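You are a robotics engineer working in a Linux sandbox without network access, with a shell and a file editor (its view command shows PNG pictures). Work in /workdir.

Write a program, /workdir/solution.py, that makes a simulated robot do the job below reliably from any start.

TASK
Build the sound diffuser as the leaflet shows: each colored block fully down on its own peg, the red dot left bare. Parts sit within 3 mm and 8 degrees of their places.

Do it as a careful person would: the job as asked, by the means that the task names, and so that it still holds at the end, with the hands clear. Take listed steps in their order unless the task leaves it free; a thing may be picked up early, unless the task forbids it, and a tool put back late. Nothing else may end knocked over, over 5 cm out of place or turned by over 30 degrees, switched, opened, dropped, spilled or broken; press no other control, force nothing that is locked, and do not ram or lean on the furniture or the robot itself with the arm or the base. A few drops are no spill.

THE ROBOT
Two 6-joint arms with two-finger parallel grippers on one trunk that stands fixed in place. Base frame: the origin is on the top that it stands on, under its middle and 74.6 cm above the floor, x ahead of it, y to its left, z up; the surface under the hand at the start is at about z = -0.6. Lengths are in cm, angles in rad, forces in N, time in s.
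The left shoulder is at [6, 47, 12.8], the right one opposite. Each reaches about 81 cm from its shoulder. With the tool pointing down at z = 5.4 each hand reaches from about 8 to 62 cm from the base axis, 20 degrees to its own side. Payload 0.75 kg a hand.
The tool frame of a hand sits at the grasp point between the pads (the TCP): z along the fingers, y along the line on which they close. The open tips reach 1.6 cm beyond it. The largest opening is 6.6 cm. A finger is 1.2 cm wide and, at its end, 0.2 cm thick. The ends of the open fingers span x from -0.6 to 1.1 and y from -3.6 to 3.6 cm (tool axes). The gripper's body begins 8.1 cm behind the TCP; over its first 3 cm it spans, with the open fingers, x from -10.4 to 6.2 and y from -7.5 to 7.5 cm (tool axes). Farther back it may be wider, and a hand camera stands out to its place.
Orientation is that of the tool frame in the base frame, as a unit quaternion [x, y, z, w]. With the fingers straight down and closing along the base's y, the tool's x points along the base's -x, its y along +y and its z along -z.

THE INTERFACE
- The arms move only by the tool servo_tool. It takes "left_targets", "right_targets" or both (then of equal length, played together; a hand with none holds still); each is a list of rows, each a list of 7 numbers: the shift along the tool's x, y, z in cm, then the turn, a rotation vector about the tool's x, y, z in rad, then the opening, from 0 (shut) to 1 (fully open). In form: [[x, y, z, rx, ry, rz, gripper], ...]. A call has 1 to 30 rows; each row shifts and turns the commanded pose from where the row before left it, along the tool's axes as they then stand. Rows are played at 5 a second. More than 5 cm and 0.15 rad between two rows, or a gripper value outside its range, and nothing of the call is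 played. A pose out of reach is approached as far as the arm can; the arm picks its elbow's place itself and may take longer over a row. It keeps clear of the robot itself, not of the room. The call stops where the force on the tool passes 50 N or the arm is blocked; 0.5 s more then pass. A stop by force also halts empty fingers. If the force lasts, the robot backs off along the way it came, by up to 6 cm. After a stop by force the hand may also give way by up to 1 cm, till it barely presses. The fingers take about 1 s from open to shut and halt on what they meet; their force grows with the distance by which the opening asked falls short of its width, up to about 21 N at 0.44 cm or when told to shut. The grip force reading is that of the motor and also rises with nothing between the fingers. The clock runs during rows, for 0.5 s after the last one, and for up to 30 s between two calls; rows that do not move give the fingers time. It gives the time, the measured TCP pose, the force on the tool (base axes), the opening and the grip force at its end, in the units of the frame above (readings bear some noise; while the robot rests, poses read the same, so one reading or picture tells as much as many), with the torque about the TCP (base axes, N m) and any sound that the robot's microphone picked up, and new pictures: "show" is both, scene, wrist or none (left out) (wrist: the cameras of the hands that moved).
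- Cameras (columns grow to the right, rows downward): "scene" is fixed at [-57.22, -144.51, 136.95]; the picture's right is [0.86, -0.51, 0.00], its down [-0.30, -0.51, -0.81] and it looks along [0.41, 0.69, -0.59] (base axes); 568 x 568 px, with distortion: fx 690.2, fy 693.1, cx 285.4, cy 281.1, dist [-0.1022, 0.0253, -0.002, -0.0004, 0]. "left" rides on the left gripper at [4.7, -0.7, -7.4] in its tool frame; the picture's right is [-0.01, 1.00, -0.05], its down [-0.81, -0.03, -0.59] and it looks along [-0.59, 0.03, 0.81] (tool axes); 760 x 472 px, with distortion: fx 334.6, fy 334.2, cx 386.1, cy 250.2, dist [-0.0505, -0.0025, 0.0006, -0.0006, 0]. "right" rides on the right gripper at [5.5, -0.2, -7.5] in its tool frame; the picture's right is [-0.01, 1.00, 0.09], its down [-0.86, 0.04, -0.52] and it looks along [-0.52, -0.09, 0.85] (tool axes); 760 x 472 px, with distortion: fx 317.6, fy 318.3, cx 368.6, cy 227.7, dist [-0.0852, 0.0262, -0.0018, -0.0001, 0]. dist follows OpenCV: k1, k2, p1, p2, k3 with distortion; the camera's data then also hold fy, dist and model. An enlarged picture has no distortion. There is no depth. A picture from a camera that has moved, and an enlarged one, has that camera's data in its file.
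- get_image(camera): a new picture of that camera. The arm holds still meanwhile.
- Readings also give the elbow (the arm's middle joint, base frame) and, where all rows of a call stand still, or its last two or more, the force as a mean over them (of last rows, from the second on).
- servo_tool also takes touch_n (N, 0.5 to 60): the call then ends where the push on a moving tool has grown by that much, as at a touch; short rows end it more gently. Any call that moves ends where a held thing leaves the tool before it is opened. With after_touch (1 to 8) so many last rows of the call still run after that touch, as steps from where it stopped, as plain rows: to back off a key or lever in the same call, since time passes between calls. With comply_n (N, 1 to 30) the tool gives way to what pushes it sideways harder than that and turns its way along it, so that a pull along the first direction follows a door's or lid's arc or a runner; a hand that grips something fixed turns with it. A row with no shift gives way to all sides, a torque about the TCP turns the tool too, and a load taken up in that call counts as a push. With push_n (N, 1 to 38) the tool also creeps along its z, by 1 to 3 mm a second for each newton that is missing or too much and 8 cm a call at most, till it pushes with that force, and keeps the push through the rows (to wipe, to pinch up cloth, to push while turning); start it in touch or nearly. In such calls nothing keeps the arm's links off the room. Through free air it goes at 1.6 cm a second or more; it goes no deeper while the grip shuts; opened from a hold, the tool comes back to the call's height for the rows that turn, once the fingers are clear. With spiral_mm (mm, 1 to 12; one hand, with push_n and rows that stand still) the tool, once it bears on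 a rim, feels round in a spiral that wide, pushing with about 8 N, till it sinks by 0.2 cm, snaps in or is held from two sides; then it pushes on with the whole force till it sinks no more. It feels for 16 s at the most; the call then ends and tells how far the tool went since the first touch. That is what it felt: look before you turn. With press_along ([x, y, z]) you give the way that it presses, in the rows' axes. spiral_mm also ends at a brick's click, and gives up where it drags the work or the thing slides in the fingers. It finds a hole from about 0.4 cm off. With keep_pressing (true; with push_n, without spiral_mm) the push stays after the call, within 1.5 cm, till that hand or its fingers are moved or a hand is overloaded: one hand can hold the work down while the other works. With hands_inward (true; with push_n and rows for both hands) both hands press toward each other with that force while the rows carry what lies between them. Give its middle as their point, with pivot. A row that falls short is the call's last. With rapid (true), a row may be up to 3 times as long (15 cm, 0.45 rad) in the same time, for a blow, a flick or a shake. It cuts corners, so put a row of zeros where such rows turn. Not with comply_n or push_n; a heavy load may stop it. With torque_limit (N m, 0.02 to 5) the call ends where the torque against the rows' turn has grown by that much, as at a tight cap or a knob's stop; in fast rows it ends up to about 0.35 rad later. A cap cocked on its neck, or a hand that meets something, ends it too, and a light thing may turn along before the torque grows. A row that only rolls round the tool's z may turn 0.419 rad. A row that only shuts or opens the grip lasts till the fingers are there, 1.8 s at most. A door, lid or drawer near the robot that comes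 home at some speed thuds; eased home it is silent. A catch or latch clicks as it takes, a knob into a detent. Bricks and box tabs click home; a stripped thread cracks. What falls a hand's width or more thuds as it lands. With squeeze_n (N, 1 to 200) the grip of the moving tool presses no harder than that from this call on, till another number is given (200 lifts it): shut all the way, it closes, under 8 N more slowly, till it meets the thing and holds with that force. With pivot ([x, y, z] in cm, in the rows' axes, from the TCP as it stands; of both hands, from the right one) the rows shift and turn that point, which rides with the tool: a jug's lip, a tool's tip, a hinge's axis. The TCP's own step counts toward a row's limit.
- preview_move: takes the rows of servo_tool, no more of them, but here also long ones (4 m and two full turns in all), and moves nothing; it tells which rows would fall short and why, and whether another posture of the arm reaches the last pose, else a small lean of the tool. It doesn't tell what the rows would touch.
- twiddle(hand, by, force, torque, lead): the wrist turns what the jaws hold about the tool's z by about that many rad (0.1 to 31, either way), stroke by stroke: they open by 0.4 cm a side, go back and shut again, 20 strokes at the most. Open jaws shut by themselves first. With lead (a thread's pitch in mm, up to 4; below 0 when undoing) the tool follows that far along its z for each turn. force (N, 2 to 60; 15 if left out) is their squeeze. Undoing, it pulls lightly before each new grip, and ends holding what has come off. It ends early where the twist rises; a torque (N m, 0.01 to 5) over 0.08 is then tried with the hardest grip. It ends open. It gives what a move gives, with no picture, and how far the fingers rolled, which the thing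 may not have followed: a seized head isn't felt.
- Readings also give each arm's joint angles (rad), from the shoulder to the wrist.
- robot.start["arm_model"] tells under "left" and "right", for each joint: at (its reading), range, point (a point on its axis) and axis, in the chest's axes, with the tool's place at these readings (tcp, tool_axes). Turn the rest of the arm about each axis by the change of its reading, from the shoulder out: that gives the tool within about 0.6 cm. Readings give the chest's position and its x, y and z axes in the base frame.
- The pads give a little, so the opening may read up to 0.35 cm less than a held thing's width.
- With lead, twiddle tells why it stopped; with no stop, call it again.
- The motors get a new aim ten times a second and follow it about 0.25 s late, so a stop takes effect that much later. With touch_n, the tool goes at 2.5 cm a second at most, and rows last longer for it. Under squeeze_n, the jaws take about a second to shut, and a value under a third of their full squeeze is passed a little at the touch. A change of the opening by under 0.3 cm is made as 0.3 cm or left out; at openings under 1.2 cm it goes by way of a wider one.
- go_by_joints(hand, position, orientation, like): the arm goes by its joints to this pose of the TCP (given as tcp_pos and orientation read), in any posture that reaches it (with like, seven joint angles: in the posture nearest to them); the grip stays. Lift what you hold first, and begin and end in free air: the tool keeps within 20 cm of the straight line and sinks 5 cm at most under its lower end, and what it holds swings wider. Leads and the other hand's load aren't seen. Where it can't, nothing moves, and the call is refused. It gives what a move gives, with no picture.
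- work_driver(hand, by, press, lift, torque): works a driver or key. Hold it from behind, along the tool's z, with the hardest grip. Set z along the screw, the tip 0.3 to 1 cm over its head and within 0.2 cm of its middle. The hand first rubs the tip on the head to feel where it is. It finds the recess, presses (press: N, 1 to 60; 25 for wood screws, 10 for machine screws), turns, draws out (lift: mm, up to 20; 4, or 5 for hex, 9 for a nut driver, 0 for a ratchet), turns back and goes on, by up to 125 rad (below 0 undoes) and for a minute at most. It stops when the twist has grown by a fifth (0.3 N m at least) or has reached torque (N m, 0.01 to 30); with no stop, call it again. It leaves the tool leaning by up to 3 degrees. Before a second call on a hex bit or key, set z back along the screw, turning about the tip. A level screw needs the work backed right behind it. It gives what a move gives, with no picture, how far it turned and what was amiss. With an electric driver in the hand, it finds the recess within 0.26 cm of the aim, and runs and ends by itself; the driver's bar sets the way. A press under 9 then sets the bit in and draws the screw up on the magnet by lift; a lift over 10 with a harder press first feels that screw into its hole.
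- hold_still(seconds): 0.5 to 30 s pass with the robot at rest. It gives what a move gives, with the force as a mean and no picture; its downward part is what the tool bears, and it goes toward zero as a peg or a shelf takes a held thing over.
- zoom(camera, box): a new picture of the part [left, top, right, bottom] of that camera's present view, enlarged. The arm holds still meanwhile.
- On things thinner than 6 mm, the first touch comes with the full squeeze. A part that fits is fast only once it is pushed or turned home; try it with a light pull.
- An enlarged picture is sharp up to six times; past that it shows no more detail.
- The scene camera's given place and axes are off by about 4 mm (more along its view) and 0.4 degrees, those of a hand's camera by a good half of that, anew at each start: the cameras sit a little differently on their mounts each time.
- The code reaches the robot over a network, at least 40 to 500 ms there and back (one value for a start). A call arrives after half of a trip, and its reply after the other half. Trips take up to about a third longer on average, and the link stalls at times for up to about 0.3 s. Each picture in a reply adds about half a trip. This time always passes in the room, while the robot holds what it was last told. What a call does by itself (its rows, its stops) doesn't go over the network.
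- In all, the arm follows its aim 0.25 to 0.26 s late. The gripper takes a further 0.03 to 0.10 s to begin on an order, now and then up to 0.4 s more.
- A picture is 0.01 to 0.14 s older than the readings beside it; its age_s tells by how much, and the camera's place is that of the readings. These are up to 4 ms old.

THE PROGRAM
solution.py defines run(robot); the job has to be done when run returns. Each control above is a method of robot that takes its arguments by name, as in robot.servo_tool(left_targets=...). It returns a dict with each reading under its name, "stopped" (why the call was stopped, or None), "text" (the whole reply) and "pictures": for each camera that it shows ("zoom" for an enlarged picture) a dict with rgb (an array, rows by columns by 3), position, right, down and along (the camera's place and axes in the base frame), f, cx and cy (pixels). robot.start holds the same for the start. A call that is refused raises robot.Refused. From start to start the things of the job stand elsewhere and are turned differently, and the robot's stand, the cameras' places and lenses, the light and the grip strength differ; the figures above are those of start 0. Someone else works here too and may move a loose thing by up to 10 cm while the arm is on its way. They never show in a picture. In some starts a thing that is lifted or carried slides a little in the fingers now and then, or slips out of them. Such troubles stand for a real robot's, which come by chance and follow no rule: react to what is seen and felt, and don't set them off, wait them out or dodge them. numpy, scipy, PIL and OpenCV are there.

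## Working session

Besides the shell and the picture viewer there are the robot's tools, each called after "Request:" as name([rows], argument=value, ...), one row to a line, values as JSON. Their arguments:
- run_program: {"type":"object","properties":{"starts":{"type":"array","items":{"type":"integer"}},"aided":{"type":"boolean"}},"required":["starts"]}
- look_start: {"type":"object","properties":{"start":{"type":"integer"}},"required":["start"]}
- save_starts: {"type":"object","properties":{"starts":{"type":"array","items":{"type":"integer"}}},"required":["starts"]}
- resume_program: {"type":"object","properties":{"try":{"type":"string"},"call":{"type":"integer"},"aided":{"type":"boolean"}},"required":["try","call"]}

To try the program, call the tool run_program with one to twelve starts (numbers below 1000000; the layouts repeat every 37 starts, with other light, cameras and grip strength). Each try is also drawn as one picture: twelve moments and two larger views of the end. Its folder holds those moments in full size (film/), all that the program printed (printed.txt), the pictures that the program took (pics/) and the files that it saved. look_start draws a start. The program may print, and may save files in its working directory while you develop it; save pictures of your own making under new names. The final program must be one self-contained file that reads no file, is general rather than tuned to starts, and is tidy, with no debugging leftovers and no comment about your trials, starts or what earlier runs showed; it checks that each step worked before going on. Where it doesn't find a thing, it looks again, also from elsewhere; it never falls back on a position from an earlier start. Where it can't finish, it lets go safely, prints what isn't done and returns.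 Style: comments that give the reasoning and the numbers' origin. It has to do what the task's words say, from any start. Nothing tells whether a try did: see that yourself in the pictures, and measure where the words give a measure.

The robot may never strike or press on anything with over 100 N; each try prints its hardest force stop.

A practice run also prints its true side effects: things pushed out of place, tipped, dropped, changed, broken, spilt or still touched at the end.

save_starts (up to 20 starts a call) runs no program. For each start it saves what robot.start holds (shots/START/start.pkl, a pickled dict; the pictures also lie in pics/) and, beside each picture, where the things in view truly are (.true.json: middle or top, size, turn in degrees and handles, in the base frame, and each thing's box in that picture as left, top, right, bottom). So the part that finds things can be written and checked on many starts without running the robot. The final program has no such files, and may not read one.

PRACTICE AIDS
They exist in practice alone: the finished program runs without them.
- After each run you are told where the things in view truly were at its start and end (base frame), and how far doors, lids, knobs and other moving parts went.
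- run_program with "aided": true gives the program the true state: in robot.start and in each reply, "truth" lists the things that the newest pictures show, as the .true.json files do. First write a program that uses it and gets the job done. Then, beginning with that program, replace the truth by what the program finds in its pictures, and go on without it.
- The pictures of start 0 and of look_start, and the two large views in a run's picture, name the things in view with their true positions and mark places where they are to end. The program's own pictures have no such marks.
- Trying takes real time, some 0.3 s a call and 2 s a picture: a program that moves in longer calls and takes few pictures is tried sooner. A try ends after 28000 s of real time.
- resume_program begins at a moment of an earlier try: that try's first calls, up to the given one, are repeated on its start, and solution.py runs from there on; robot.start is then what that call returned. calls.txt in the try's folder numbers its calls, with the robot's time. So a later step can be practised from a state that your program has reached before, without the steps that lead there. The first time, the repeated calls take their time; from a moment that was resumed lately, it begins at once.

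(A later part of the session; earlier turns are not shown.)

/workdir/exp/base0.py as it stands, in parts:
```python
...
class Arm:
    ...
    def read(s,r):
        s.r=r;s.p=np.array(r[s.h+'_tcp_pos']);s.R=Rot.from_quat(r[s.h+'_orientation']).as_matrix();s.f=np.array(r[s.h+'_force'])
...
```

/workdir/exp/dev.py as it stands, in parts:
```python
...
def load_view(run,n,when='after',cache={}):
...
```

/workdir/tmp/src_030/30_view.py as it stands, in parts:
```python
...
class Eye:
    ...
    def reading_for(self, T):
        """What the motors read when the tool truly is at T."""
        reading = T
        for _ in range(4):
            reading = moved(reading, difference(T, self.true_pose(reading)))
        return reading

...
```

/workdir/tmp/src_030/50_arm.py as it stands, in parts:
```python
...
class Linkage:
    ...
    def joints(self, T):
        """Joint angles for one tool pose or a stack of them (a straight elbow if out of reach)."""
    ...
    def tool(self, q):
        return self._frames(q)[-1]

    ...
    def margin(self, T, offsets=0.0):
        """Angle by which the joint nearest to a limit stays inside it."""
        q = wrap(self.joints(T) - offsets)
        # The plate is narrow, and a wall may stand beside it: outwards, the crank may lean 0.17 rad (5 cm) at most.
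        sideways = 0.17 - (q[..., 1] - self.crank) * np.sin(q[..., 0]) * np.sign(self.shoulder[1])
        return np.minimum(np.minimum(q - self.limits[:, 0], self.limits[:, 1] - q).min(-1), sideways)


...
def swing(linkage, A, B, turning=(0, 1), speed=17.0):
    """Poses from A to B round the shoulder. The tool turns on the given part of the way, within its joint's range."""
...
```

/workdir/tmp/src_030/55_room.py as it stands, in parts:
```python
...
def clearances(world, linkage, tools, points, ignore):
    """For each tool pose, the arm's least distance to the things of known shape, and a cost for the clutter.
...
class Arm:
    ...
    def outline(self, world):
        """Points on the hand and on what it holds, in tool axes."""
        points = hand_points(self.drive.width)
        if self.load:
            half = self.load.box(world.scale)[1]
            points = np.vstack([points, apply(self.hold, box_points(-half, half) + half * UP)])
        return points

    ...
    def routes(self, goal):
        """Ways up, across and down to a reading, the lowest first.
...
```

```bash
cd /workdir && cat src/55_room.py src/90_debug.py; grep -v '^v[0-9]' runs/030_start1222/trace.txt | tail -25 | cut -c1-220
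```

```text
# ---------------------------------------------------------------- keeping clear

# The camera post between the arms (its foot, and its tube, which leans back), the arms' turrets and base plates,
# and the round zone about each turret that the robot keeps its hands out of, as preview_move shows it.
STANDS = [(shift(z=3), np.array([5.0, 5.0, 5.0])),
          (shift(z=7) @ pose((0, -0.235, 0)) @ shift(z=25), np.array([2.5, 2.5, 25])),
          *((shift(6, y, 7), np.array([6.0, 6.0, 8.0])) for y in (47, -47)),
          *((shift(6, y, 0), np.array([10.0, 10.0, 1.0])) for y in (47, -47)),
          *((pose(k * np.pi / 6 * UP, (6, y, 0)), np.array([11.2, 3.0, 8.3])) for y in (47, -47) for k in range(6))]
# The gripper's rail, both camera brackets and the motor, as boxes (lowest and highest corner) in tool axes.
HAND_BOXES = [((-3, -7.5, -10.1), (3.5, 7.5, -7.2)), ((3.5, -2.5, -10), (7.2, 2.5, -6.3)),
              ((-10.8, -2.4, -14), (-3, 2.4, -9.5)), ((-3.2, -3.2, -20), (3.2, 3.2, -12))]
LINK_RADIUS = 4.0
FINGER_GAP = 1.3       # the jaws open this much wider than a block


def walls(world, leaflet):
    """Where walls may stand: right behind the leaflet and the blocks, and 2 cm beside the arms' base plates."""
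    back = max([apply(leaflet[0], np.array([way, 1, 1]) * leaflet[1])[0] for way in (-1, 1)]
               + [block.T[0, 3] + 5 for block in world.blocks])
    return [(shift(x, y), np.full(3, 100.0)) for x, y in ((back + 100, 0), (0, 159), (0, -159))]


def box_points(low, high, spacing=1.8):
    """Points on a box's faces, nearer together than half the width of the thinnest thing around."""
    axes = [np.linspace(a, b, int(np.ceil((b - a) / spacing)) + 1) for a, b in zip(low, high)]
    points = np.array(list(itertools.product(*axes)))
    return points[(np.isclose(points, low) | np.isclose(points, high)).any(1)]


HAND_BODY = np.vstack([box_points(*box) for box in HAND_BOXES])


def hand_points(opening):
    """The hand's surface in tool axes. The fingers are wedges that widen from their tips at z = 1.6."""
    fingers = [(x, way * (opening / 2 + y), 1.6 - back) for back in (0, 0.6, 1.3, 2.1, 3.1, 4.3, 5.6, 7)
               for x in np.linspace(-0.1 - 0.35 * back, 0.9 + 0.34 * back, 2 + int(back / 2))
               for y in (0, 0.25 + min(0.39 * back, 2.4)) for way in (-1, 1)]
    return np.vstack([fingers, HAND_BODY])


def opening_for(holds, scale):
    """How far the jaws have to open to pass a block that has this pose, or these, in tool axes."""
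    return np.minimum(BLOCK * scale * abs(holds[..., 1, :2]).sum(-1) + FINGER_GAP, FULL_OPENING)


def clearances(world, linkage, tools, points, ignore):
    """For each tool pose, the arm's least distance to the things of known shape, and a cost for the clutter.

    The clutter's outline is too rough to forbid anything, so the cost grows with how much of the arm is near it.
    """
    spine = linkage.spine(tools)
    places = np.hstack([points @ np.swapaxes(tools[:, :3, :3], 1, 2) + tools[:, None, :3, 3], spine])
    radii = np.r_[np.zeros(len(points)), np.full(spine.shape[1], LINK_RADIUS)]
    distance = np.minimum(places[..., 2] - world.table, 8)
    for T, half in world.fixtures + [body.box(world.scale) for body in world.bodies() if body not in ignore]:
        near = (abs(places - T[:3, 3]) < abs(T[:3, :3]) @ half + 6).all(2)
        distance[near] = np.minimum(distance[near], box_distance(places[near], T, half))
    clutter = world.off_clutter(places) - radii
    cost = 1.5 * np.maximum(2 - clutter.min(1), 0) + np.sqrt(np.maximum(1 - clutter, 0).sum(1))
    return (distance - radii).min(1), cost


def ascent(linkage, T, height):
    """Stops from the reading T up to a height: straight up as far as the arm gets, then drawn in or leant out."""
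    rises = np.linspace(0, max(height - T[2, 3], 0), 25)
    reached = np.cumprod(linkage.margin(np.array([shift(z=rise) @ T for rise in rises])) > 0.03)
    stop, top = shift(z=rises[max(reached.sum() - 1, 0)]) @ T, shift(z=rises[-1]) @ T
    if reached.all():
        return [stop]
    out = unit((T[:3, 3] - linkage.shoulder) * (1, 1, 0))
    changes = sorted(itertools.product(np.arange(-12, 20, 2), np.arange(0, 0.9, 0.15)),
                     key=lambda change: abs(change[0]) + 25 * change[1])
    tops = np.array([moved(top, np.r_[-pull * out, lean * np.cross(out, UP)]) for pull, lean in changes])
    return [stop, tops[np.minimum(linkage.margin(tops), 0.12).argmax()]]


class Mishap(Exception):
    """A step did not go as planned. The program looks at things again and goes on."""


class Arm:
    """An arm with its camera and the block it holds. Its methods take true tool poses."""

    def __init__(self, robot, side):
        self.drive = Drive(robot, side)
        self.eye, self.linkage = Eye(self.drive, robot.start["pictures"][side]), self.drive.linkage
        self.load, self.hold = None, None          # the block in the fingers, and its pose in tool axes
        self.expected_hold = None                  # where the fit of that pose starts
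        self.hold_is_sure = False                  # whether the last picture bore that pose out
        self.has_missed = False                    # whether the block, held like this, has missed its peg
        # Ahead of its own shoulder, the hand is out of the other arm's reach and above everything.
        self.rest = pose(DOWNWARD, (31, 0.96 * self.linkage.shoulder[1], 28))

    @property
    def tool(self):
        return self.eye.true_pose(self.drive.reading)

    @property
    def resting(self):
        return norm(difference(self.rest, self.tool)[:3]) < 5

    def outline(self, world):
        """Points on the hand and on what it holds, in tool axes."""
        points = hand_points(self.drive.width)
        if self.load:
            half = self.load.box(world.scale)[1]
            points = np.vstack([points, apply(self.hold, box_points(-half, half) + half * UP)])
        return points

    def play(self, readings):
        stopped = self.drive.follow(readings) if readings else "no clear way"
        if stopped:
            raise Mishap(stopped)

    def go(self, T, speed=8.0):
        self.play(straight(self.drive.reading, self.eye.reading_for(T), speed))

    def settle(self, T, within, speed=8.0):
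        """Go to a pose in free air, and correct what friction leaves over, down to so many cm sideways."""
        for _ in range(3):
            off = difference(T, self.tool)
            if norm(off[:2]) < within and abs(off[2]) < 0.25 and norm(off[3:]) < within / 8:
                break
            self.go(T, speed)

    def push_down(self, T, least, most, aside=(0, 0), gate=np.inf):
        """Press towards the pose T below, harder step by step. Returns whether the tool came to a firm stop there.

        The force rises to `least` newtons in any case, and to `most` while the tool is short of T or still sinks.
        A tool that touches down `aside` moves over once friction lets it take a leaning block's top along.
        One that the first 9 N don't get below the height `gate` bears on the wrong thing.
        """
        drive, goal, heights, home = self.drive, self.eye.reading_for(T), [np.inf], False
        for _ in range(25):
            still_aside = np.interp(drive.pressing(), (6, 18), (1, 0)) * np.array(aside)
            aim = shift(*still_aside, drive.reading[2, 3] - goal[2, 3]) @ goal
            if drive.bear_down(aim, 5 if drive.pressing() < 12 else 3, self.tool):
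                return False
            heights.append(drive.reading[2, 3] - goal[2, 3])
            home = abs(heights[-1]) < 0.15 and heights[-2] - heights[-1] < 0.05
            # Below T, the fingers are sliding down the block, or have slipped off its top.
            too_low = heights[-1] < (-0.13 if self.load else -0.5)
            # Near the limit of the pads' friction a block swings between them, and takes the tool aside.
            astray = norm(difference(drive.reading, aim)[:2]) > 0.18
            swings = self.load and astray and drive.pressing() > 12 and heights[-1] < PEG_HEIGHT / 2
            self.has_missed = drive.pressing() > 9 and heights[-1] > gate
            # The force reading includes the joints' friction. At 50 N the robot stops itself.
            enough = drive.pressing() > (least if home else most) or drive.force[2] > most + 8 or norm(drive.force) > 43
            if enough or too_low or swings or self.has_missed:
                break
        drive.relax()
        if self.has_missed:
            raise Mishap("the block stands on the top of its peg")
        return home

    def is_free(self, world, T, room):
        """Whether the arm reaches a pose, and has that much room there."""
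        known, clutter = clearances(world, self.linkage, T[None], self.outline(world), [self.load])
        return known[0] > room and clutter[0] == 0 and self.linkage.margin(T, self.eye.offsets) > 0.05

    def routes(self, goal):
        """Ways up, across and down to a reading, the lowest first.

        For each: all its rows, those that aren't vertical, and the angle by which it cuts into the joints' limits.
        """
        start = self.drive.reading
        lowest, at_ends = max(start[2, 3], goal[2, 3]), min(*self.linkage.margin(np.array([start, goal])), 0)
        heights = np.arange(lowest, max(lowest + 5, 31), 2)
        for height, turning in itertools.product(heights, ((0, 1), (0.5, 1), (0, 0.5))):
            up, down = ascent(self.linkage, start, height), ascent(self.linkage, goal, height)[::-1]
            across = swing(self.linkage, up[-1], down[0], turning)
            across = (straight(*up) if len(up) > 1 else []) + across + (straight(*down) if len(down) > 1 else [])
            excess = max(at_ends - self.linkage.margin(np.array(across)).min(), 0)
            if excess < 0.1:
                yield straight(start, up[0]) + across + straight(down[-1], goal), across, excess

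    def way_to(self, world, T):
        """The lowest way to a pose that leaves 1.5 cm to everything, or else the clearest, or None."""
        points, options = self.outline(world), []
        # A hand that already is too near to something has to be allowed to leave.
        least = min(0.1, clearances(world, self.linkage, self.tool[None], points, [self.load])[0][0] - 0.1)
        for rows, across, excess in self.routes(self.eye.reading_for(T)):
            tools = [self.eye.true_pose(reading) for reading in across]
            tools += [moved(a, difference(b, a) / 2) for a, b in zip(tools, tools[1:])]
            known, clutter = clearances(world, self.linkage, np.array(tools), points, [self.load])
            if known.min() > least:
                options.append((4 * max(1.5 - known.min(), 0) + clutter.mean() + 30 * excess, rows))
                if options[-1][0] < 0.01:
                    break
        return min(options, key=lambda option: option[0])[1] if options else None

    def travel(self, world, T):
        rows = self.way_to(world, T)
        if rows is None and not self.resting:      # from its resting place the arm has the most ways open
            self.play(self.way_to(world, self.rest))
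            rows = self.way_to(world, T)
        self.play(rows)

    def above(self, T, height):
        """The pose straight over T at that height, or as near to it as the arm gets."""
        return self.eye.true_pose(ascent(self.linkage, self.eye.reading_for(T), height)[0])

    def aimed(self, cameras, target, sideways):
        """Tool poses that put the camera at those places with the target ahead of the fingers."""
        z = unit(target - cameras)
        y = unit(np.cross(sideways, z))
        poses = poses_through(Rotation.from_matrix(np.stack([np.cross(y, z), y, z], -1)), np.zeros(3), cameras)
        rolls = np.array([pose(roll * UP) for roll in (0, 1.4, -1.4, 2.6, -2.6)])
        # The part of the picture that the fingers leave free lies about 0.27 rad off the tool's axis.
        return (poses[:, None] @ rolls @ pose((0, 0.27, 0)) @ pose(at=-self.eye.mount[:3, 3])).reshape(-1, 4, 4)

    def viewpoint(self, target):
        """A pose for a first look at a point of the table: high over everything, and short of the leaflet."""
        foot = self.linkage.shoulder * (1, 1, 0)
        out = np.array([np.clip(target[0] - 3, 20, 38), target[1], 0]) - foot
        cameras = foot + unit(out) * np.clip(norm(out) - 3, 24, 42) + np.outer((38, 34, 30), UP)
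        poses = self.aimed(cameras, np.r_[target, 0], out)
        return poses[np.minimum(self.linkage.margin(poses, self.eye.offsets), 0.1).argmax()]

    def vantage(self, world, target, merit):
        """The free pose facing the target whose camera place has the best merit(places), and that merit."""
        random = np.random.default_rng(0)
        cameras = target + unit(random.normal(UP, (0.5, 0.5, 0), (600, 3))) * random.uniform(28, 36, (600, 1))
        poses = self.aimed(cameras, target, (cameras - self.linkage.shoulder) * (1, 1, 0))
        # A stray block may lie on top of the tallest ones.
        poses = poses[(self.linkage.margin(poses, self.eye.offsets) > 0.1) & (poses[:, 2, 3] > world.table + 21)]
        if len(poses):
            effort = norm(self.linkage.joints(poses) - self.linkage.joints(self.tool), axis=1)
            merits = merit((poses @ self.eye.mount)[:, :3, 3]) - 0.08 * effort
            for i in itertools.islice((i for i in np.argsort(-merits) if self.is_free(world, poses[i], 2.5)), 12):
                if self.way_to(world, poses[i]):
                    return merits[i], poses[i]
        return -np.inf, None
# ---------------------------------------------------------------- DEBUG LAYER (never in the final file)
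import pickle, time, os
np.set_printoptions(precision=2, suppress=True, linewidth=170)
_LOG = open('trace.txt', 'w'); _N = [0]; _K = np.r_[1, 1, 1, 57.3, 57.3, 57.3]; _REC = []
def log(*a): print(*a, file=_LOG, flush=True)
def _wrap(owner, name, after, before=None):
    f = getattr(owner, name)
    def g(*a, **k):
        b = before(*a, **k) if before else None
        try: r = f(*a, **k)
        except Mishap as e: log('  !!', name, str(e)[:90]); raise
        if after: after(r, b, *a, **k)
        return r
    setattr(owner, name, g)
_vi = View.__init__
def _vinit(s, picture, *a):
    _vi(s, picture, *a); s.n = _N[0]; _N[0] += 1
    s.meta = {k: v for k, v in picture.items() if k != 'rgb'}
    cv2.imwrite('v%03d.jpg' % s.n, np.asarray(picture['rgb'])[..., ::-1], [cv2.IMWRITE_JPEG_QUALITY, 97, cv2.IMWRITE_JPEG_SAMPLING_FACTOR, cv2.IMWRITE_JPEG_SAMPLING_FACTOR_444])
    _REC.append(dict(meta=s.meta, reading=s.reading, opening=s.opening, side=s.eye.drive.side))
View.__init__ = _vinit
def _state(w): return [(b.kind, b.T, b.state, b.cell) for b in w.bodies()]
def _blook(job, arm): return arm.hold, arm.tool, _state(job.world), (arm.eye.state, arm.eye.covariance, arm.eye.offsets, arm.eye.posture)
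def _alook(v, b, job, arm):
    w = job.world; t = min(w.blocks, key=lambda c: norm((c.middle(w.scale) - v.tool[:3, 3])[:2]))
    ev = lambda c: '%s %d/%.2f/%.2f' % (c.kind[0], *evidence(v, c, w.bodies(), w.scale))
    s = '  v%d t%.0f agr %d/%.2f %s %s d%s' % (v.n, arm.drive.reply['time'], *agreement(w, v, w.landmarks()), ev(w.panel), ev(t), difference(v.tool, b[1])[:3])
    if arm.load:
        s += ' dh%s' % (difference(arm.hold, b[0]) * _K)
        m = getattr(job, 'mv', None)
        if m and m.cell:
            off = difference(arm.load.T, w.seat(m.cell, m.goal)) * _K
            if norm(off[:2]) < 3: s += ' off%s' % off
    log(' '.join(s.split()))
    _REC[v.n].update(tool=v.tool, hold0=b[0], hold=arm.hold, before=b[2], eye=b[3], after=_state(w), mount=arm.eye.mount, white=arm.eye.white, scale=w.scale)
_wrap(Job, 'look', _alook, _blook)
def _bmove(job, m):
    job.mv = m
    log('MOVE', m.arm.drive.side, m.block.kind, m.block.state, m.start[:3, 3].round(1), '->', m.cell, m.goal[:3, 3].round(1), 'lean %.0f cost %.1f w %.2f' % (np.degrees(np.arctan2(m.hold[0, 2], -m.hold[2, 2])), m.cost, m.arm.drive.width))
_wrap(Job, 'take', None, _bmove)
def _bput(job, m):
    if m is not getattr(job, 'mv', None): _bmove(job, m)
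_wrap(Job, 'insert', None, _bput); _wrap(Job, 'set_down', None, _bput)
_P = []
_wrap(Drive, 'bear_down', lambda r, b, d, aim, f, tool: _P.append((d.reading, d.pressing(), d.force[2], r, aim, d.force, tool, d.linkage.shoulder, d._strain(), d._give(tool))))
_PP = []
def _apush(r, b, arm, T, *a, **k):
    D = np.array([difference(p[0], p[4]) for p in _P]); _PP.append((arm.load and arm.load.kind, list(_P), a)); pickle.dump(_PP, open('push.pkl', 'wb'))
    log('  push', *['%.2f/%.0f/%.0f' % (arm.eye.true_pose(p[0])[2, 3] - T[2, 3], p[1], p[2]) for p in _P], 'drift %.2f %.1f' % (norm(D[:, :2], axis=1).max(), 57 * norm(D[:, 3:], axis=1).max()), r, (_P[-1][3] or '')[:80]); _P.clear()
_wrap(Arm, 'push_down', _apush, lambda *a, **k: _P.clear())
_wrap(Job, 'press', None, lambda job, b: log('PRESS', b.kind, b.cell))
_sp = fit_on_peg
def fit_on_peg(w, v, b):
    r = _sp(w, v, b)
    if len(v) > 2: return r
    log('  onpeg', r, ' '.join(str(difference(b.T, w.seat(b.cell, b.T)) * _K).split())); return r
_fh = find_hole
def find_hole(w, v, b):
    _fh(w, v, b); log('  found', b.kind, b.middle(w.scale).round(1), 'axis', b.T[:3, 2], 'known', b.hole_known, 'edges %d/%.2f' % edges_found(v, [b], w.bodies(), w.scale), [x.n for x in v])
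def _aw(r, b, job, *a):
    w = job.world
    log('WORLD s %.3f' % w.scale, *['%s%s%s' % (c.kind[0], c.state[0], c.middle(w.scale).round(1)) for c in w.bodies() if c.state != 'seated'], 'missing', [w.missing(c) for c in COUNT])
    pickle.dump((w.fixtures, w.clutter.astype(np.float16)), open('room.pkl', 'wb'))
_wrap(Job, 'survey', _aw); _wrap(Job, 'take_stock', _aw, lambda job, *a: log('STOCK', job.focus))
_F = []
def _afollow(r, b, d, path):
    miss = difference(d.reading, path[-1]); _F.append((d.side, b, path[-1], d.reading, d.band, d._strain(), len(path), d.force[2], d.grip, r))
    if r or norm(miss[:3]) > 1.5: log('  miss', miss * _K, 'way', difference(path[-1], b)[:3], (r or '')[:90])
_wrap(Drive, 'follow', _afollow, lambda d, path: d.reading)
_SHOVE = 0.0
_DROP, _RND, _play, _ND = 0.0, np.random.default_rng(), Arm.play, [0]
def _dplay(arm, rows):
    if arm.load and len(rows) > 12 and _RND.random() < _DROP and not _ND[0]:
        _ND[0] = 3; _play(arm, rows[:int(len(rows) * _RND.uniform(0.2, 1))]); arm.drive.set_opening(6.6); log('TESTDROP', arm.load.kind, arm.tool[:3, 3])
        raise Mishap('test drop')
    if arm.load and len(rows) > 12: _ND[0] = max(_ND[0] - 1, 0)
    _play(arm, rows)
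Arm.play = _dplay
def _shove(job, m):
    w = job.world
    if _RND.random() < _SHOVE:
        a, r = _RND.uniform(0, 6.28), _RND.uniform(2, 8); P = w.panel.T
        D = moved(P, np.array([r * np.cos(a), r * np.sin(a), 0, 0, 0, _RND.normal(0, 0.15)])) @ inverse(P)
        if min([box_distance(b.T[:3, 3] + UP, D @ w.panel.box(w.scale)[0], w.panel.box(w.scale)[1]) for b in w.in_state('loose', 'askew')], default=9) > 2.5 and m.block.kind in ('cream', 'orange'):
            for b in [w.panel] + w.in_state('seated'): b.T = D @ b.T
            log('TESTSHOVE', difference(w.panel.T, P) * _K)
_wrap(Job, 'insert', None, _shove)
_TRUTH = {}; _SEEN = set()
class _Tap:
    def __init__(s, robot): s._r = robot
    def __getattr__(s, n): return getattr(s._r, n)
    def get_image(s, **k):
        r = s._r.get_image(**k); _TRUTH[_N[0]] = r.get('truth'); return r
    def servo_tool(s, **k):
        r = s._r.servo_tool(**k)
        for l in r['text'].splitlines():
            if not l.startswith(('left_', 'right_', 'time', 'chest', 'stopped')) and l[:25] not in _SEEN: _SEEN.add(l[:25]); log('  >>', l[:200])
        return r
_run = run
def run(robot):
    t = time.time()
    try: _run(_Tap(robot))
    finally:
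        pickle.dump((_REC, {k: v for k, v in robot.start.items() if k != 'pictures'}, {c: {k: v for k, v in p.items() if k != 'rgb'} for c, p in robot.start['pictures'].items()}), open('rec.pkl', 'wb'))
        pickle.dump((_F, _TRUTH), open('more.pkl', 'wb'))
        print('views', _N[0], 'real %.0f cpu %.0f' % (time.time() - t, time.process_time()))
  !! set_down test drop
STOCK [28.   -8.   -1.02]
TESTDROP teal [26.49  7.68 24.06]
  !! take_stock test drop
STOCK [28.   -8.   -1.02]
TESTDROP teal [18.89 11.78 26.57]
  !! take_stock test drop
STOCK [28.   -8.   -1.02]
TESTDROP teal [26.53 13.55 26.51]
  !! take_stock test drop
STOCK [28.   -8.   -1.02]
TESTDROP teal [27.14 -5.23 24.51]
  !! take_stock test drop
STOCK [28.   -8.   -1.02]
TESTDROP teal [33.6   8.33 26.37]
  !! take_stock test drop
STOCK [28.   -8.   -1.02]
  found brown [38.9 23.7  4.1] axis [ 0. -0.  1.] known True edges 131/0.89 [221, 222, 223]
TESTDROP teal [41.24 14.3  26.6 ]
  !! take_stock test drop
STOCK [28.   -8.   -1.02]
  found cream [40.6 14.8  2.5] axis [-0.  0.  1.] known True edges 149/0.85 [230, 231, 232, 233, 234, 235]
TESTDROP teal [20.83 -1.67 25.48]
  !! take_stock test drop
MOVE left teal held [22.7  6.1 19. ] -> None [16. 10. -1.] lean 30 cost 0.0 w 6.57
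```

```bash
cd /workdir && grep -v '^v[0-9]' runs/030_start1222/trace.txt | grep -v '^  push\|onpeg' | head -90 | tail -62 | cut -c1-200; cat runs/030_start1222/printed.txt | tail -12
```

```text
  !! set_down test drop
STOCK [11.18  9.42  0.85]
WORLD s 0.936 pl[33.7  9.7 -0. ] ol[31.6 -7.9  1.8] ol[40.2 -5.2  1.8] ol[ 33.2 -17.4   1.8] ol[19.2 14.5  1.8] tl[50.4  3.   3. ] tl[53.6 39.3  3. ] tl[49.2 26.   3. ] tl[42.6 32.7  3. ] bl[48.  -7.3
MOVE left cream held [-3.2 15.4 24.4] -> None [ 16.8 -12.6   0.8] lean -144 cost 9.3 w 6.57
TESTDROP cream [ 4.66 -0.87 28.18]
  !! set_down test drop
STOCK [ 16.82 -12.58   0.85]
WORLD s 0.936 pl[33.7  9.7 -0. ] ol[31.6 -7.9  1.8] ol[40.2 -5.2  1.8] ol[ 33.2 -17.5   1.8] ol[19.2 14.5  1.8] tl[50.5  3.   3. ] tl[53.6 39.3  3. ] tl[49.2 26.   3. ] tl[42.6 32.7  3. ] bl[48.  -7.3
MOVE left cream held [17.6  5.2 23.1] -> None [ 21.2 -10.6   0.8] lean -144 cost 10.2 w 6.57
MOVE right cream askew [ 21.2 -10.6   0.8] -> None [ 22.8 -13.4   0.8] lean -115 cost 5.9 w 6.61
  !! take the cream block is not where it was
STOCK [ 21.18 -10.58   0.85]
  found cream [19.5  8.7  0.6] axis [ 0.   -0.01  1.  ] known True edges 41/0.90 [89, 90, 91]
WORLD s 0.936 pl[33.7  9.8 -0. ] ol[31.6 -7.9  1.8] ol[40.2 -5.2  1.8] ol[ 33.2 -17.4   1.8] ol[19.1 14.5  1.8] tl[50.5  2.9  3. ] tl[53.6 39.3  3. ] tl[49.2 25.9  3. ] tl[42.6 32.7  3. ] bl[48.  -7.3
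MOVE left cream loose [19.5  8.7 -1. ] -> (3, 1) [28.  12.7  0.9] lean 0 cost 1.0 w 5.08
MOVE left orange loose [19.  14.5 -1. ] -> (2, 0) [32.6 16.   0.9] lean 10 cost 0.0 w 5.06
PRESS orange (2, 0)
MOVE right orange loose [40.2 -5.2 -1. ] -> (3, 3) [26.8  4.7  0.9] lean 10 cost 0.0 w 6.61
PRESS orange (3, 3)
MOVE left orange loose [31.6 -7.9 -1. ] -> (1, 1) [35.9 11.4  0.9] lean 10 cost 0.0 w 6.61
  miss [-2.27 -7.2  -0.29 -6.18  9.98 75.31] way [2.32 7.08 7.72] stopped in row 6 (left hand): the held thing left the tool; the commanded pose is now the 
  !! insert stopped in row 6 (left hand): the held thing left the tool; the commanded pose is now the 
  !! insert stopped in row 6 (left hand): the held thing left the tool; the commanded pose is now the 
STOCK [35.95 11.4   0.94]
  found orange [31.5 -4.4  0.9] axis [-0.12  0.99  0.  ] known False edges 108/0.94 [124, 125, 126]
  found orange [31.5 -4.4  0.9] axis [-0.12  0.99 -0.  ] known True edges 145/0.94 [124, 125, 126, 127]
WORLD s 0.936 pl[33.7  9.8 -0. ] ol[ 33.2 -17.4   1.8] tl[50.4  3.   3. ] tl[53.6 39.2  3. ] tl[49.2 25.9  3. ] tl[42.6 32.6  3. ] bl[48.  -7.2  4.1] bl[ 54.3 -21.3   4.1] bl[38.9 23.7  4.1] oa[31.5 -
MOVE right orange askew [31.8 -7.2  0.9] -> None [19.2 -6.   0.8] lean -115 cost 2.9 w 5.06
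MOVE right orange askew [19.2 -6.   0.8] -> (1, 1) [36.  11.4  0.9] lean 50 cost 2.1 w 5.06
PRESS orange (1, 1)
MOVE right orange loose [ 33.2 -17.4  -1. ] -> (0, 2) [39.3  6.8  0.9] lean 20 cost 0.4 w 5.06
PRESS orange (0, 2)
MOVE left teal loose [42.5 32.6 -1. ] -> (3, 2) [27.4  8.7  0.9] lean 10 cost 0.0 w 6.61
  >> heard: thud, thud
TESTDROP teal [42.88 31.27 19.4 ]
  !! insert test drop
  !! insert test drop
STOCK [27.42  8.72  0.94]
WORLD s 0.936 pl[33.7  9.8 -0. ] tl[50.5  3.   3. ] tl[53.6 39.2  3. ] tl[49.2 26.   3. ] th[40.4 16.1 18.1] bl[48.  -7.2  4.1] bl[ 54.3 -21.3   4.1] bl[38.9 23.7  4.1] missing [0, 0, 0, 0]
MOVE left teal held [38.1 14.8 15.2] -> None [16. -8. -1.] lean 10 cost 0.0 w 6.57
TESTDROP teal [16.57 -5.76 20.09]
  !! set_down test drop
STOCK [16.   -8.   -1.02]
WORLD s 0.936 pl[33.7  9.8 -0. ] tl[50.5  3.   3. ] tl[53.6 39.2  3. ] tl[49.2 25.9  3. ] th[ 9.3  1.8 21.3] bl[48.  -7.2  4.1] bl[ 54.3 -21.3   4.1] bl[38.9 23.7  4.1] missing [0, 0, 0, 0]
MOVE left teal held [10.5  0.1 17.9] -> None [16. 10. -1.] lean 10 cost 0.0 w 6.57
MOVE left teal loose [53.6 39.2 -1. ] -> (3, 2) [27.3  8.7  0.9] lean 10 cost 0.0 w 5.08
PRESS teal (3, 2)
MOVE left teal loose [49.1 26.1 -1. ] -> (1, 0) [36.6 15.4  0.9] lean 0 cost 1.0 w 6.61
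  !! take the teal block is not where it was
STOCK [15.97  9.85 -1.02]
  found teal [37.1 44.1  0.8] axis [-0.15 -0.99 -0.01] known True edges 71/0.92 [178, 179, 180]
WORLD s 0.936 pl[33.7  9.7 -0. ] tl[50.4  3.   3. ] tl[49.2 26.   3. ] bl[48.  -7.2  4.1] bl[ 54.3 -21.3   4.1] bl[38.9 23.7  4.1] ta[37.1 44.1  0.8] missing [0, 0, 0, 0]
MOVE left teal askew [37.7 48.   0.8] -> (2, 1) [32.  12.   0.9] lean 50 cost 4.8 w 6.61
TESTDROP teal [32.09 13.67 17.79]
  !! insert test drop
  !! insert test drop
STOCK [32.03 12.05  0.94]
WORLD s 0.936 pl[33.7  9.8 -0. ] tl[50.4  3.   3. ] tl[49.1 25.9  3. ] bl[48.  -7.2  4.1] bl[ 54.3 -21.3   4.1] bl[38.9 23.6  4.1] th[30.6  7.1 19.9] missing [0, 0, 0, 0]
MOVE left teal held [30.9 10.6 18.1] -> None [28. -8. -1.] lean 50 cost 0.0 w 6.57
TESTDROP teal [26.8  -7.66 22.89]
  !! set_down test drop
STOCK [28.   -8.   -1.02]
Looking again: test drop
Looking again: test drop
Looking again: test drop
Looking again: test drop
Looking again: test drop
Looking again: test drop
Not finished: test drop
Not every cream block is down on its peg.
Not every orange block is down on its peg.
Not every teal block is down on its peg.
Not every brown block is down on its peg.
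views 238 real 1826 cpu 377
```

```bash
cd /workdir && grep -n "def within_reach" -A8 src/*.py; grep -n "def support" -A16 src/*.py; grep -v '^v[0-9]' runs/030_start1201/trace.txt | grep -v '^  push\|onpeg' | tail -48 | cut -c1-220
```

```text
src/40_find.py:185:def within_reach(places):
src/40_find.py-186-    """The part of the table that the arms can work on: between and ahead of their stands."""
src/40_find.py-187-    return (places[..., 0] > -6) & (places[..., 0] < 74) & (abs(places[..., 1]) < 60)
src/45_survey.py:35:def support(world, views, block):
src/45_survey.py-36-    """Edge points by which the views speak for a block, less those by which they speak against it."""
src/45_survey.py-37-    votes = []
src/45_survey.py-38-    for view in views:
src/45_survey.py-39-        count, share, coloured = evidence(view, block, world.bodies(), world.scale)
src/45_survey.py-40-        votes.append(count * ((share - 0.5) if not coloured < 0.6 else -0.5))
src/45_survey.py-41-    return sum(votes)
src/45_survey.py-42-
src/45_survey.py-43-
src/45_survey.py-44-def add_blocks(world, view, views):
src/45_survey.py-45-    """Add the blocks newly found in one view, unless the other views deny them."""
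src/45_survey.py-46-    for colour in reversed(HEIGHT):
src/45_survey.py-47-        for _, block in find_blocks(world, view, colour):
src/45_survey.py-48-            if has_room(world, block) and support(world, views, block) > 5:
src/45_survey.py-49-                world.blocks.append(block)
src/45_survey.py-50-
src/45_survey.py-51-
MOVE left teal askew [32.1 30.7  1.6] -> None [  7.5 -10.    1.7] lean 95 cost 3.1 w 6.59
MOVE right teal askew [  7.5 -10.    1.7] -> (1, 0) [37.3 18.4  1.8] lean 50 cost 2.8 w 6.59
PRESS teal (1, 0)
MOVE right teal loose [ 35.8 -17.2  -0.4] -> (3, 2) [26.  12.1  1.8] lean -30 cost 4.8 w 5.58
MOVE right teal loose [ 44.6 -10.6  -0.4] -> (0, 3) [38.1  4.   1.8] lean 40 cost 4.9 w 5.58
TESTDROP teal [ 45.29 -11.61  21.45]
  !! insert test drop
  !! insert test drop
STOCK [38.06  4.    1.79]
WORLD s 1.064 pl[33.2 12.4  0.7] tl[44.9 -2.8  4.1] th[32.6  1.  23.9] bl[37.9 -6.3  5.4] bl[41.7 43.5  5.4] bl[44.2 27.6  5.4] missing [0, 0, 0, 0]
MOVE right teal held [33.9 -0.9 20. ] -> None [ 12.  -10.   -0.4] lean 39 cost 0.0 w 6.59
MOVE left teal loose [ 12.  -10.   -0.4] -> (2, 1) [31.6 15.2  1.8] lean 10 cost 0.5 w 6.59
  !! take the teal block is not where it was
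STOCK [12.1  -9.98 -0.44]
  found teal [ 44.3 -10.8   4.1] axis [-0.01 -0.    1.  ] known True edges 115/1.00 [196, 197, 198, 199, 200, 201]
WORLD s 1.064 pl[33.2 12.4  0.7] tl[44.9 -2.9  4.1] bl[37.9 -6.4  5.4] bl[41.6 43.5  5.4] bl[44.2 27.5  5.4] tl[ 44.3 -10.8   4.1] missing [0, 0, 0, 0]
MOVE right teal loose [ 44.3 -10.8  -0.4] -> (0, 3) [38.   3.9  1.8] lean 30 cost 6.1 w 6.59
MOVE right teal loose [45.  -2.9 -0.4] -> None [22.  -4.  -0.4] lean 20 cost 6.7 w 5.58
MOVE left teal loose [22.  -4.  -0.4] -> (2, 1) [31.7 15.1  1.8] lean 0 cost 0.5 w 6.59
MOVE left brown loose [37.9 -6.4 -0.4] -> (0, 1) [40.5 12.8  1.8] lean 20 cost 0.4 w 5.58
TESTDROP brown [39.09  5.66 25.6 ]
  !! insert test drop
  !! insert test drop
STOCK [40.48 12.77  1.8 ]
WORLD s 1.064 pl[33.3 12.4  0.7] bh[45.3 24.  21.9] bl[41.7 43.5  5.4] bl[44.2 27.6  5.4] missing [0, 0, 0, 0]
MOVE left brown held [43.3 21.9 16.8] -> None [ 12.  -10.   -0.4] lean 20 cost 0.0 w 6.59
MOVE left brown loose [ 12.  -10.   -0.4] -> (1, 2) [34.9  9.6  1.8] lean 10 cost 0.0 w 5.62
  !! take the brown block is not where it was
STOCK [ 12.   -10.    -0.44]
  found brown [-6.6 -7.7 12.2] axis [ 0.03 -1.    0.03] known False edges 114/0.75 [235, 236, 237]
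  found brown [-6.6 -7.8 12.2] axis [-0.03  1.   -0.02] known True edges 178/0.54 [235, 236, 237, 238]
WORLD s 1.064 pl[33.2 12.4  0.7] bl[41.7 43.5  5.4] bl[44.2 27.5  5.4] ba[-6.6 -7.8 12.2] missing [0, 0, 0, 0]
MOVE right brown askew [ -6.4 -13.6  12.3] -> None [33.9 -6.   1.7] lean 110 cost 8.3 w 5.58
  !! take no clear way
STOCK [-6.56 -7.75 12.19]
  !! take_stock no clear way
STOCK [-6.56 -7.75 12.19]
  !! take_stock no clear way
STOCK [-6.56 -7.75 12.19]
  !! take_stock no clear way
STOCK [-6.56 -7.75 12.19]
  !! take_stock no clear way
STOCK [-6.56 -7.75 12.19]
  !! take_stock no clear way
STOCK [-6.56 -7.75 12.19]
  !! take_stock no clear way
STOCK [-6.56 -7.75 12.19]
  !! take_stock no clear way
```

```bash
cd /workdir && cat exp/dev.py; grep -n "PEG_HEIGHT" src/20_shapes.py | head -3; sed -n '/^class World/,$p' src/20_shapes.py; sed -n '/^class Eye/,/^class View/p' src/30_view.py | head -120; tail -12 runs/030_start1201/trace.txt | cut -c1-200; grep -n "^v23[5-9]\|^v24" runs/030_start1201/trace.txt
```

```text
import glob,pickle,json,time,sys
for f in sorted(glob.glob('/workdir/src/[0-8]*.py')): exec(compile(open(f).read(),f,'exec'))
np.set_printoptions(precision=2,suppress=True,linewidth=170)
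def truth(st):
    th={}
    for c in ['scene','left','right']:
        for t in json.load(open(f'/workdir/shots/{st%37}/pics/000_{c}.true.json'))['things']: th[(t['name'],tuple(t['centre']))]=t
    th=[t for t in th.values() if 'block' in t['name'] or 'panel' in t['name']];p=[t for t in th if 'panel' in t['name']][0]
    w=World();s=w.scale=p['size'][0]/19.8;z0=np.mean([t['centre'][2]-HEIGHT[t['name'].split()[0]]*s/2 for t in th if t is not p])
    w.panel=Body('panel',pose((0,0,np.radians(p['yaw'])),(*p['centre'][:2],z0)));w.blocks=[Body(t['name'].split()[0],pose((0,0,np.radians(t['yaw'])),(*t['centre'][:2],z0))) for t in th if t is not p]
    return w
class Fake:
    def __init__(s,start): s.start=start
def load_survey(st):
    L=pickle.load(open(f'/workdir/runs/008_start{st}/log.pkl','rb'));r=Fake(L[0]);V=[]
    for h in('left','right'):
        d=Drive(r,h);e=Eye(d,L[0]['pictures'][h]);own=[]
        for rep in L[1:]:
            if h in rep['pictures']: d._read(rep);own.append(View(rep['pictures'][h],d.reading,d.width,e))
        e.set_up(own)
        for v in own: v.prepare()
        V+=own
    return V
def draw(v,bodies,scale,z=1):
    im=cv2.resize(v.image[...,::-1].astype(np.uint8),None,fx=z,fy=z)
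    if bodies:
        for p in visible_edges(v,bodies,bodies,scale,4)[2]: cv2.circle(im,tuple(np.round((p+.5)*z-.5).astype(int)),1 if z>1 else 0,(0,255,0),-1)
    return im
def mont(ims,nc,f='/workdir/tmp/a.png',W=1800):
    ims=ims+[ims[0]*0]*(-len(ims)%nc);M=np.vstack([np.hstack(ims[i:i+nc]) for i in range(0,len(ims),nc)])
    if M.shape[1]>W: M=cv2.resize(M,None,fx=W/M.shape[1],fy=W/M.shape[1],interpolation=cv2.INTER_AREA)
    cv2.imwrite(f,M)
def mapped(st):
    """views with fitted poses and the true world brought into the fitted frame"""
    import os
    V=load_survey(st);f=f'/workdir/tmp/map{st}.pkl'
    if not os.path.exists(f):
        w,_=map_table(V)
        pickle.dump((w.scale,[(b.kind,b.T) for b in w.bodies()],[v.tool for v in V]),open(f,'wb'))
    s,B,T=pickle.load(open(f,'rb'));w=World();w.scale=s;B=[Body(*b) for b in B];w.panel,w.blocks=B[0],B[1:]
    for v,t in zip(V,T): v.tool=t
    return w,V
def load_run(run):
    R,S,P=pickle.load(open(f'/workdir/runs/{run}/rec.pkl','rb'));S=dict(S,pictures=P);r=Fake(S)
    return R,{h:Arm(r,h) for h in('left','right')}
def load_view(run,n,when='after',cache={}):
    if run not in cache: cache[run]=load_run(run)
    R,A=cache[run];r=R[n];a=A[r['side']];e=a.eye;k=r if 'mount' in r else [x for x in R if 'mount' in x and x['side']==r['side']][0]
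    e.mount,e.white=k['mount'],k['white'];e.state,e.covariance,e.offsets,e.posture=k['eye']
    v=View(dict(r['meta'],rgb=cv2.imread(f'/workdir/runs/{run}/v{n:03d}.jpg')[...,::-1]),r['reading'],r['opening'],e);v.prepare();v.rec=r;v.arm=a
    if when=='after' and 'tool' in r: v.tool=r['tool']
    w=World();w.scale=k['scale'];B=[]
    for kind,T,state,cell in k[when]: b=Body(kind,T,state);b.cell=cell;B.append(b)
    w.panel,w.blocks=B[0],B[1:];w.fixtures,w.clutter=pickle.load(open(f'/workdir/runs/{run}/room.pkl','rb'));w.clutter=w.clutter.astype(float)
    return w,v
8:PEG, PEG_SHOULDER, PEG_TOP, PEG_HEIGHT = 1.6, 1.0, 1.2, 1.2
88:        edges += square_prism([(PEG, 0), (PEG, PEG_SHOULDER), (PEG_TOP, PEG_HEIGHT)], cell_place(cell, SLAB))
class World:
    """The kit as last seen. The panel's origin also gives the table's height."""

    def __init__(self):
        self.scale, self.panel, self.blocks = 1.0, None, []
        self.fixtures, self.clutter = [], None     # boxes as (pose, half sizes); a grid of distances
        self.setbacks = []      # for each mishap since a block was last seated, the tool pose that was aimed at

    @property
    def table(self):
        return self.panel.T[2, 3]

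    def bodies(self):
        return ([self.panel] if self.panel else []) + self.blocks

    def others(self, block):
        return [body for body in self.bodies() if body is not block]

    def landmarks(self):
        return [body for body in self.bodies() if body.state not in ("held", "proud")]

    def in_state(self, *states):
        return [block for block in self.blocks if block.state in states]

    def missing(self, colour):
        return COUNT[colour] - sum(block.kind == colour for block in self.blocks)

    def off_clutter(self, places):
        """Rough distance to the things that are not of the kit."""
        cells = np.maximum(places - CLUTTER_ORIGIN, (-np.inf, -np.inf, 0))
        return ndimage.map_coordinates(self.clutter, np.moveaxis(cells, -1, 0), order=1, cval=8) - 0.5

    def room(self, places, bodies):
        """Distance to the nearest of these bodies, the fixtures and the clutter."""
        boxes = self.fixtures + [body.box(self.scale) for body in bodies]
        return np.min([self.off_clutter(places)] + [box_distance(places, *box) for box in boxes], axis=0)

    def seat(self, cell, like=None):
        """Pose of a block fully down on a peg, in the quarter turn nearest to the pose `like`."""
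        T = self.panel.T @ pose(at=cell_place(cell, SLAB) * self.scale)
        return T if like is None else nearest_quarter(T, like)


def nearest_quarter(T, like):
    turn = yaw_of(inverse(T) @ like)
    return T @ pose((turn - wrap(turn, np.pi / 2)) * UP)
class Eye:
    """A hand's camera: how it sits on the tool, and how the tool's true pose differs from its reading.

    A Kalman filter learns that difference from the pictures. Most of it is an offset in each joint.
    The last six states hold what is left at the present posture; they fade as the arm moves on.
    """

    # Spreads in cm and rad: joint offsets, offsets fixed in the base and in the tool, and the local rest.
    LOCAL = np.array([0.07] * 3 + [0.0025] * 3)
    SPREAD = np.r_[0.012, 0.005, 0.007, 0.04, 0.025, 0.05, [0.18] * 3, [0.003] * 3, [0.07] * 3, [0.004] * 3, LOCAL]
    PLAY = np.array([0.025] * 3 + [0.001] * 3)    # from one picture to the next

    def __init__(self, drive, picture):
        self.drive, self.pictures = drive, 1
        self.mount = self.given_mount = inverse(drive.reading) @ camera_pose(picture)
        self.white, self.posture = None, drive.linkage.joints(drive.reading)
        self.offsets = np.zeros(6)                # the joint offsets about which the model is linear
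        self.forget()

    def forget(self):
        self.state, self.covariance = np.zeros(24), np.diag(self.SPREAD ** 2)

    def view(self):
        drive = self.drive
        picture = drive.robot.get_image(camera=drive.side)["pictures"][drive.side]
        # The tool's readings are noisy, so the mount that they give is averaged over all pictures.
        self.pictures += 1
        change = difference(inverse(drive.reading) @ camera_pose(picture), self.given_mount)
        self.given_mount = moved(self.given_mount, change / self.pictures)
        return View(picture, camera_pose(picture) @ inverse(self.given_mount), drive.width, self)

    def set_up(self, views):
        """Correct the mount by the outline of the hand's own fingers, and take the table's colour as white."""
        lines = np.array([np.linspace(outline[i], outline[i + 1], 14)[1:-1] for i in (0, 2, 3)
                          for outline in (finger_outline(views[0].opening, way) for way in (-1, 1))])
        points, runs = lines.reshape(-1, 3), np.gradient(lines, axis=1).reshape(-1, 3)
        given, lens = self.mount, views[0]
        spread = np.array([0.2, 0.2, 0.25, 0.004, 0.004, 0.008])   # the mounts' stated error
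        tangents = unit(lens.project(points + 0.01 * runs, given) - lens.project(points, given))

        def merit(steps, blur):
            pixels = lens.project(displaced(points, steps, given[:3, 3]), given)
            return np.mean([view.edge_match(pixels, tangents, blur).sum(1) for view in views], axis=0)

        step = climb(merit, np.diag(spread ** 2), (10, 7, 5, 3, 2))
        for reach in (4, 3, 2):
            pixels = lens.project(points, moved(given, step))
            found = [view.nearest_edges(pixels, tangents, reach) for view in views]
            offsets, normals = np.ma.median(np.ma.masked_invalid([f[0] for f in found]), axis=0), found[0][1]
            usable = ((pixels > 4) & (pixels < lens.size - 5)).all(1)
            weights = usable / np.hypot(0.4, offsets.filled(1e3))
            slopes = np.stack([((lens.project(points, moved(given, step + 1e-4 * d)) - pixels) * normals).sum(1) / 1e-4
                               for d in np.eye(6)], 1)
            step += np.linalg.lstsq(np.vstack([slopes * weights[:, None], np.diag(1 / spread)]),
                                    np.r_[offsets.filled(0) * weights, -step / spread], rcond=None)[0]
        self.mount = moved(given, step)
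        # Most of what lies ahead of the fingers is table: its colour is the mode of those pixels.
        shades = np.log(np.vstack([view.image[:view.size[1] // 3:6, ::6].reshape(-1, 3) for view in views]) + 1)
        mode = np.median(shades, axis=0)
        for window in (0.15, 0.1, 0.07, 0.05):
            off = shades - mode
            mode = np.median(shades[(np.ptp(off, axis=1) < window) & (off[:, 1] > -0.4)], axis=0)
        self.white = np.exp(mode).astype(np.float32)

    def _model(self, reading):
        """Matrix and constant that turn the filter's state into the pose error at a reading."""
        linkage = self.drive.linkage
        q = linkage.joints(reading)
        (axes, origins), tool = linkage.axes(q + self.offsets), linkage.tool(q + self.offsets)
        joints = np.vstack([np.cross(axes, tool[:3, 3] - origins).T, axes.T])
        return (np.hstack([joints, np.eye(6), np.kron(np.eye(2), tool[:3, :3]), np.eye(6)]),
                difference(tool, linkage.tool(q)) - joints @ self.offsets)

    def _kept(self, reading):
        return np.r_[np.ones(18), [np.exp(-norm(self.drive.linkage.joints(reading) - self.posture) / 1.5)] * 6]

    def move_on(self, reading):
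        kept = self._kept(reading)
        self.state = self.state * kept
        self.covariance = self.covariance * np.outer(kept, kept) + np.diag((1 - kept ** 2) * self.SPREAD ** 2)
        self.posture = self.drive.linkage.joints(reading)

    def true_pose(self, reading):
        matrix, constant = self._model(reading)
        return moved(reading, matrix @ (self.state * self._kept(reading)) + constant)

    def reading_for(self, T):
        """What the motors read when the tool truly is at T."""
        reading = T
        for _ in range(4):
            reading = moved(reading, difference(T, self.true_pose(reading)))
        return reading

    def expect(self, views):
        """Model matrix, mean and covariance of the pose errors of several views together."""
        matrix, constant = (np.concatenate(part) for part in zip(*(self._model(view.reading) for view in views)))
        own = np.tile(self.PLAY if len(views) == 1 else self.LOCAL, len(views))
        return matrix, matrix @ self.state + constant, matrix @ self.covariance @ matrix.T + np.diag(own ** 2)

    def learn(self, views, covariance):
        """Take in the views' fitted poses, whose errors are known to within that covariance."""
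        matrix, mean, before = self.expect(views)
        gain = self.covariance @ matrix.T @ np.linalg.inv(before)
        self.state = self.state + gain @ (np.concatenate([difference(v.tool, v.reading) for v in views]) - mean)
        self.covariance = self.covariance - gain @ (before - covariance) @ gain.T
        self.covariance, self.offsets = (self.covariance + self.covariance.T) / 2, self.state[:6]


def displaced(points, steps, pivot):
    """Where the points seem to go when the camera makes each of the small steps about the pivot."""
    return points - steps[:, None, :3] - np.cross(steps[:, None, 3:], points - pivot)


def climb(merit, covariance, blurs, tries=500):
    """Cross-entropy search for the step with the best merit(steps, blur), as the blur narrows."""
    random, best = np.random.default_rng(0), np.zeros(len(covariance))
    for blur in blurs:
        steps = np.vstack([best, random.multivariate_normal(best, covariance, tries, check_valid="ignore")])
        elite = steps[np.argsort(-merit(steps, blur))[:tries // 15]]
        best, covariance = elite[:4].mean(0), 1.3 * np.cov(elite.T)
STOCK [-6.56 -7.75 12.19]
v247 t1926 agr 389/0.75 p 78/0.71/1.00 b 86/0.37/0.50 d[-0.03 -0.01 0.04]
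v248 t1937 agr 254/0.56 p 42/0.52/0.43 b 62/0.11/0.12 d[-0.01 0.02 0.02]
  !! take_stock no clear way
STOCK [-6.56 -7.75 12.19]
v249 t1958 agr 393/0.75 p 78/0.76/0.93 b 85/0.33/0.50 d[0. 0. 0.04]
v250 t1968 agr 248/0.56 p 41/0.54/0.36 b 57/0.14/0.12 d[-0.02 -0.01 0.03]
  !! take_stock no clear way
STOCK [-6.56 -7.75 12.19]
v251 t1989 agr 394/0.75 p 78/0.73/0.86 b 89/0.27/0.50 d[-0.01 -0.02 0.04]
v252 t1997 agr 247/0.56 p 41/0.49/0.36 b 57/0.07/0.12 d[0.01 0. 0.03]
  !! take_stock no clear way
13:v24 t138 agr 505/0.93 p 326/0.96/0.58 c 61/0.93/1.00 d[0.01 0.01 0.01]
340:v235 t1756 agr 376/0.76 p 89/0.82/0.70 b 31/0.00/0.00 d[ 0. 0. -0.]
341:v236 t1760 agr 230/0.64 p 15/1.00/nan o 59/0.93/1.00 d[-0. 0.05 -0.06]
342:v237 t1767 agr 277/0.70 p 33/0.94/0.33 o 18/1.00/1.00 d[-0. -0.01 -0.04]
344:v238 t1787 agr 64/0.20 p 0/0.00/nan b 64/0.16/0.00 d[-0.01 0.03 0.02]
350:v239 t1811 agr 415/0.71 p 78/0.74/0.93 b 101/0.16/0.50 d[0.02 0. 0.06]
351:v240 t1819 agr 252/0.55 p 42/0.50/0.36 b 61/0.15/0.12 d[ 0.01 -0. 0.04]
354:v241 t1840 agr 409/0.73 p 78/0.76/1.00 b 98/0.30/0.50 d[-0. -0.02 0.03]
355:v242 t1848 agr 252/0.52 p 41/0.41/0.29 b 62/0.08/0.12 d[-0. -0.01 0.01]
358:v243 t1869 agr 394/0.77 p 78/0.63/1.00 b 86/0.42/0.50 d[-0.03 -0.03 0.02]
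359:v244 t1876 agr 251/0.57 p 41/0.49/0.36 b 61/0.07/0.12 d[-0.01 -0.01 0.04]
362:v245 t1897 agr 404/0.73 p 79/0.66/1.00 b 97/0.34/0.50 d[-0.02 -0.02 0.05]
363:v246 t1906 agr 256/0.56 p 42/0.52/0.36 b 63/0.05/0.12 d[-0.01 0. 0.03]
366:v247 t1926 agr 389/0.75 p 78/0.71/1.00 b 86/0.37/0.50 d[-0.03 -0.01 0.04]
367:v248 t1937 agr 254/0.56 p 42/0.52/0.43 b 62/0.11/0.12 d[-0.01 0.02 0.02]
370:v249 t1958 agr 393/0.75 p 78/0.76/0.93 b 85/0.33/0.50 d[0. 0. 0.04]
```

```bash
cd /workdir && cat > tmp/stuck.py <<'E'
exec(open('/workdir/exp/dev.py').read())
for n in (238,251,252):
    w,v=load_view('030_start1201',n);a=v.arm;a.drive.reading=v.rec['reading'];a.drive.width=6.6
    print(n,a.drive.side,a.tool[:3,3],a.tool[:3,2],a.linkage.joints(a.drive.reading),a.linkage.margin(a.drive.reading))
    pts=a.outline(w)
    print(' start clear',clearances(w,a.linkage,a.tool[None],pts,[None]))
    R=list(a.routes(a.eye.reading_for(a.rest)));print(' routes',len(R))
    for rows,across,ex in R: print('  ',ex,clearances(w,a.linkage,np.array(across),pts,[None])[0].min())
    S=np.array(swing(a.linkage,a.drive.reading,a.eye.reading_for(a.rest)));m=a.linkage.margin(S);print(m.min(),a.linkage.joints(S[m.argmin()]))
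print(a.linkage.limits.T)
E
python3 tmp/stuck.py
```

```text
238 left [-11.16   9.07  28.13] [ 0.31 -0.62 -0.72] [-2.3   0.15  1.44  0.7   1.31 -0.3 ] 0.13607870731973004
 start clear (array([4.]), array([0.]))
 routes 6
   0.036953314322912156 0.191550745124478
   0 -0.5415125759658324
   0.027803970574355047 0.3170781934582587
   0 -0.6468351950221249
   0.014561351279490736 0.3163223081914017
   0 -0.26922946884385635
-0.03745002216382634 [-1.11 -0.04  1.49  0.26  1.52 -0.23]
251 right [ -1.18 -10.76  28.02] [-0.33  0.04 -0.94] [1.59 0.2  1.25 0.34 1.65 1.16] 0.17094442502115823
 start clear (array([2.86]), array([0.]))
 routes 9
   0 3.5907266003258105
   0 3.120344451885659
   0 3.0942713804691384
   0 3.761538436866883
   0 3.3052395717353753
   0 3.358097458833951
   0 4.0
   0 3.4992457003777977
   0 3.59622371431
0.03927975886455151 [0.75 0.   1.43 0.15 1.67 0.58]
252 right [-19.61 -12.03  23.13] [ 0.46  0.07 -0.88] [ 2.37  0.66  0.79 -0.41  1.97  1.41] 0.22811893962145824
 start clear (array([4.]), array([0.]))
 routes 9
   0 -2.1663822699979587
   0 -2.44903354598641
   0 -2.126300283529975
   0 -2.0589046771926913
   0 -1.85491005794227
   0 -2.003678720177966
   0 -0.4640761105198612
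   0 -0.9284878537520311
   0 -1.5094074562691286
0.064620333799691 [ 0.56 -0.    1.47 -0.08  1.72  0.35]
[[-3.05 -0.35  0.15 -3.05  0.15 -3.05]
 [ 3.05  1.42  2.91  3.05  2.2   3.05]]
```

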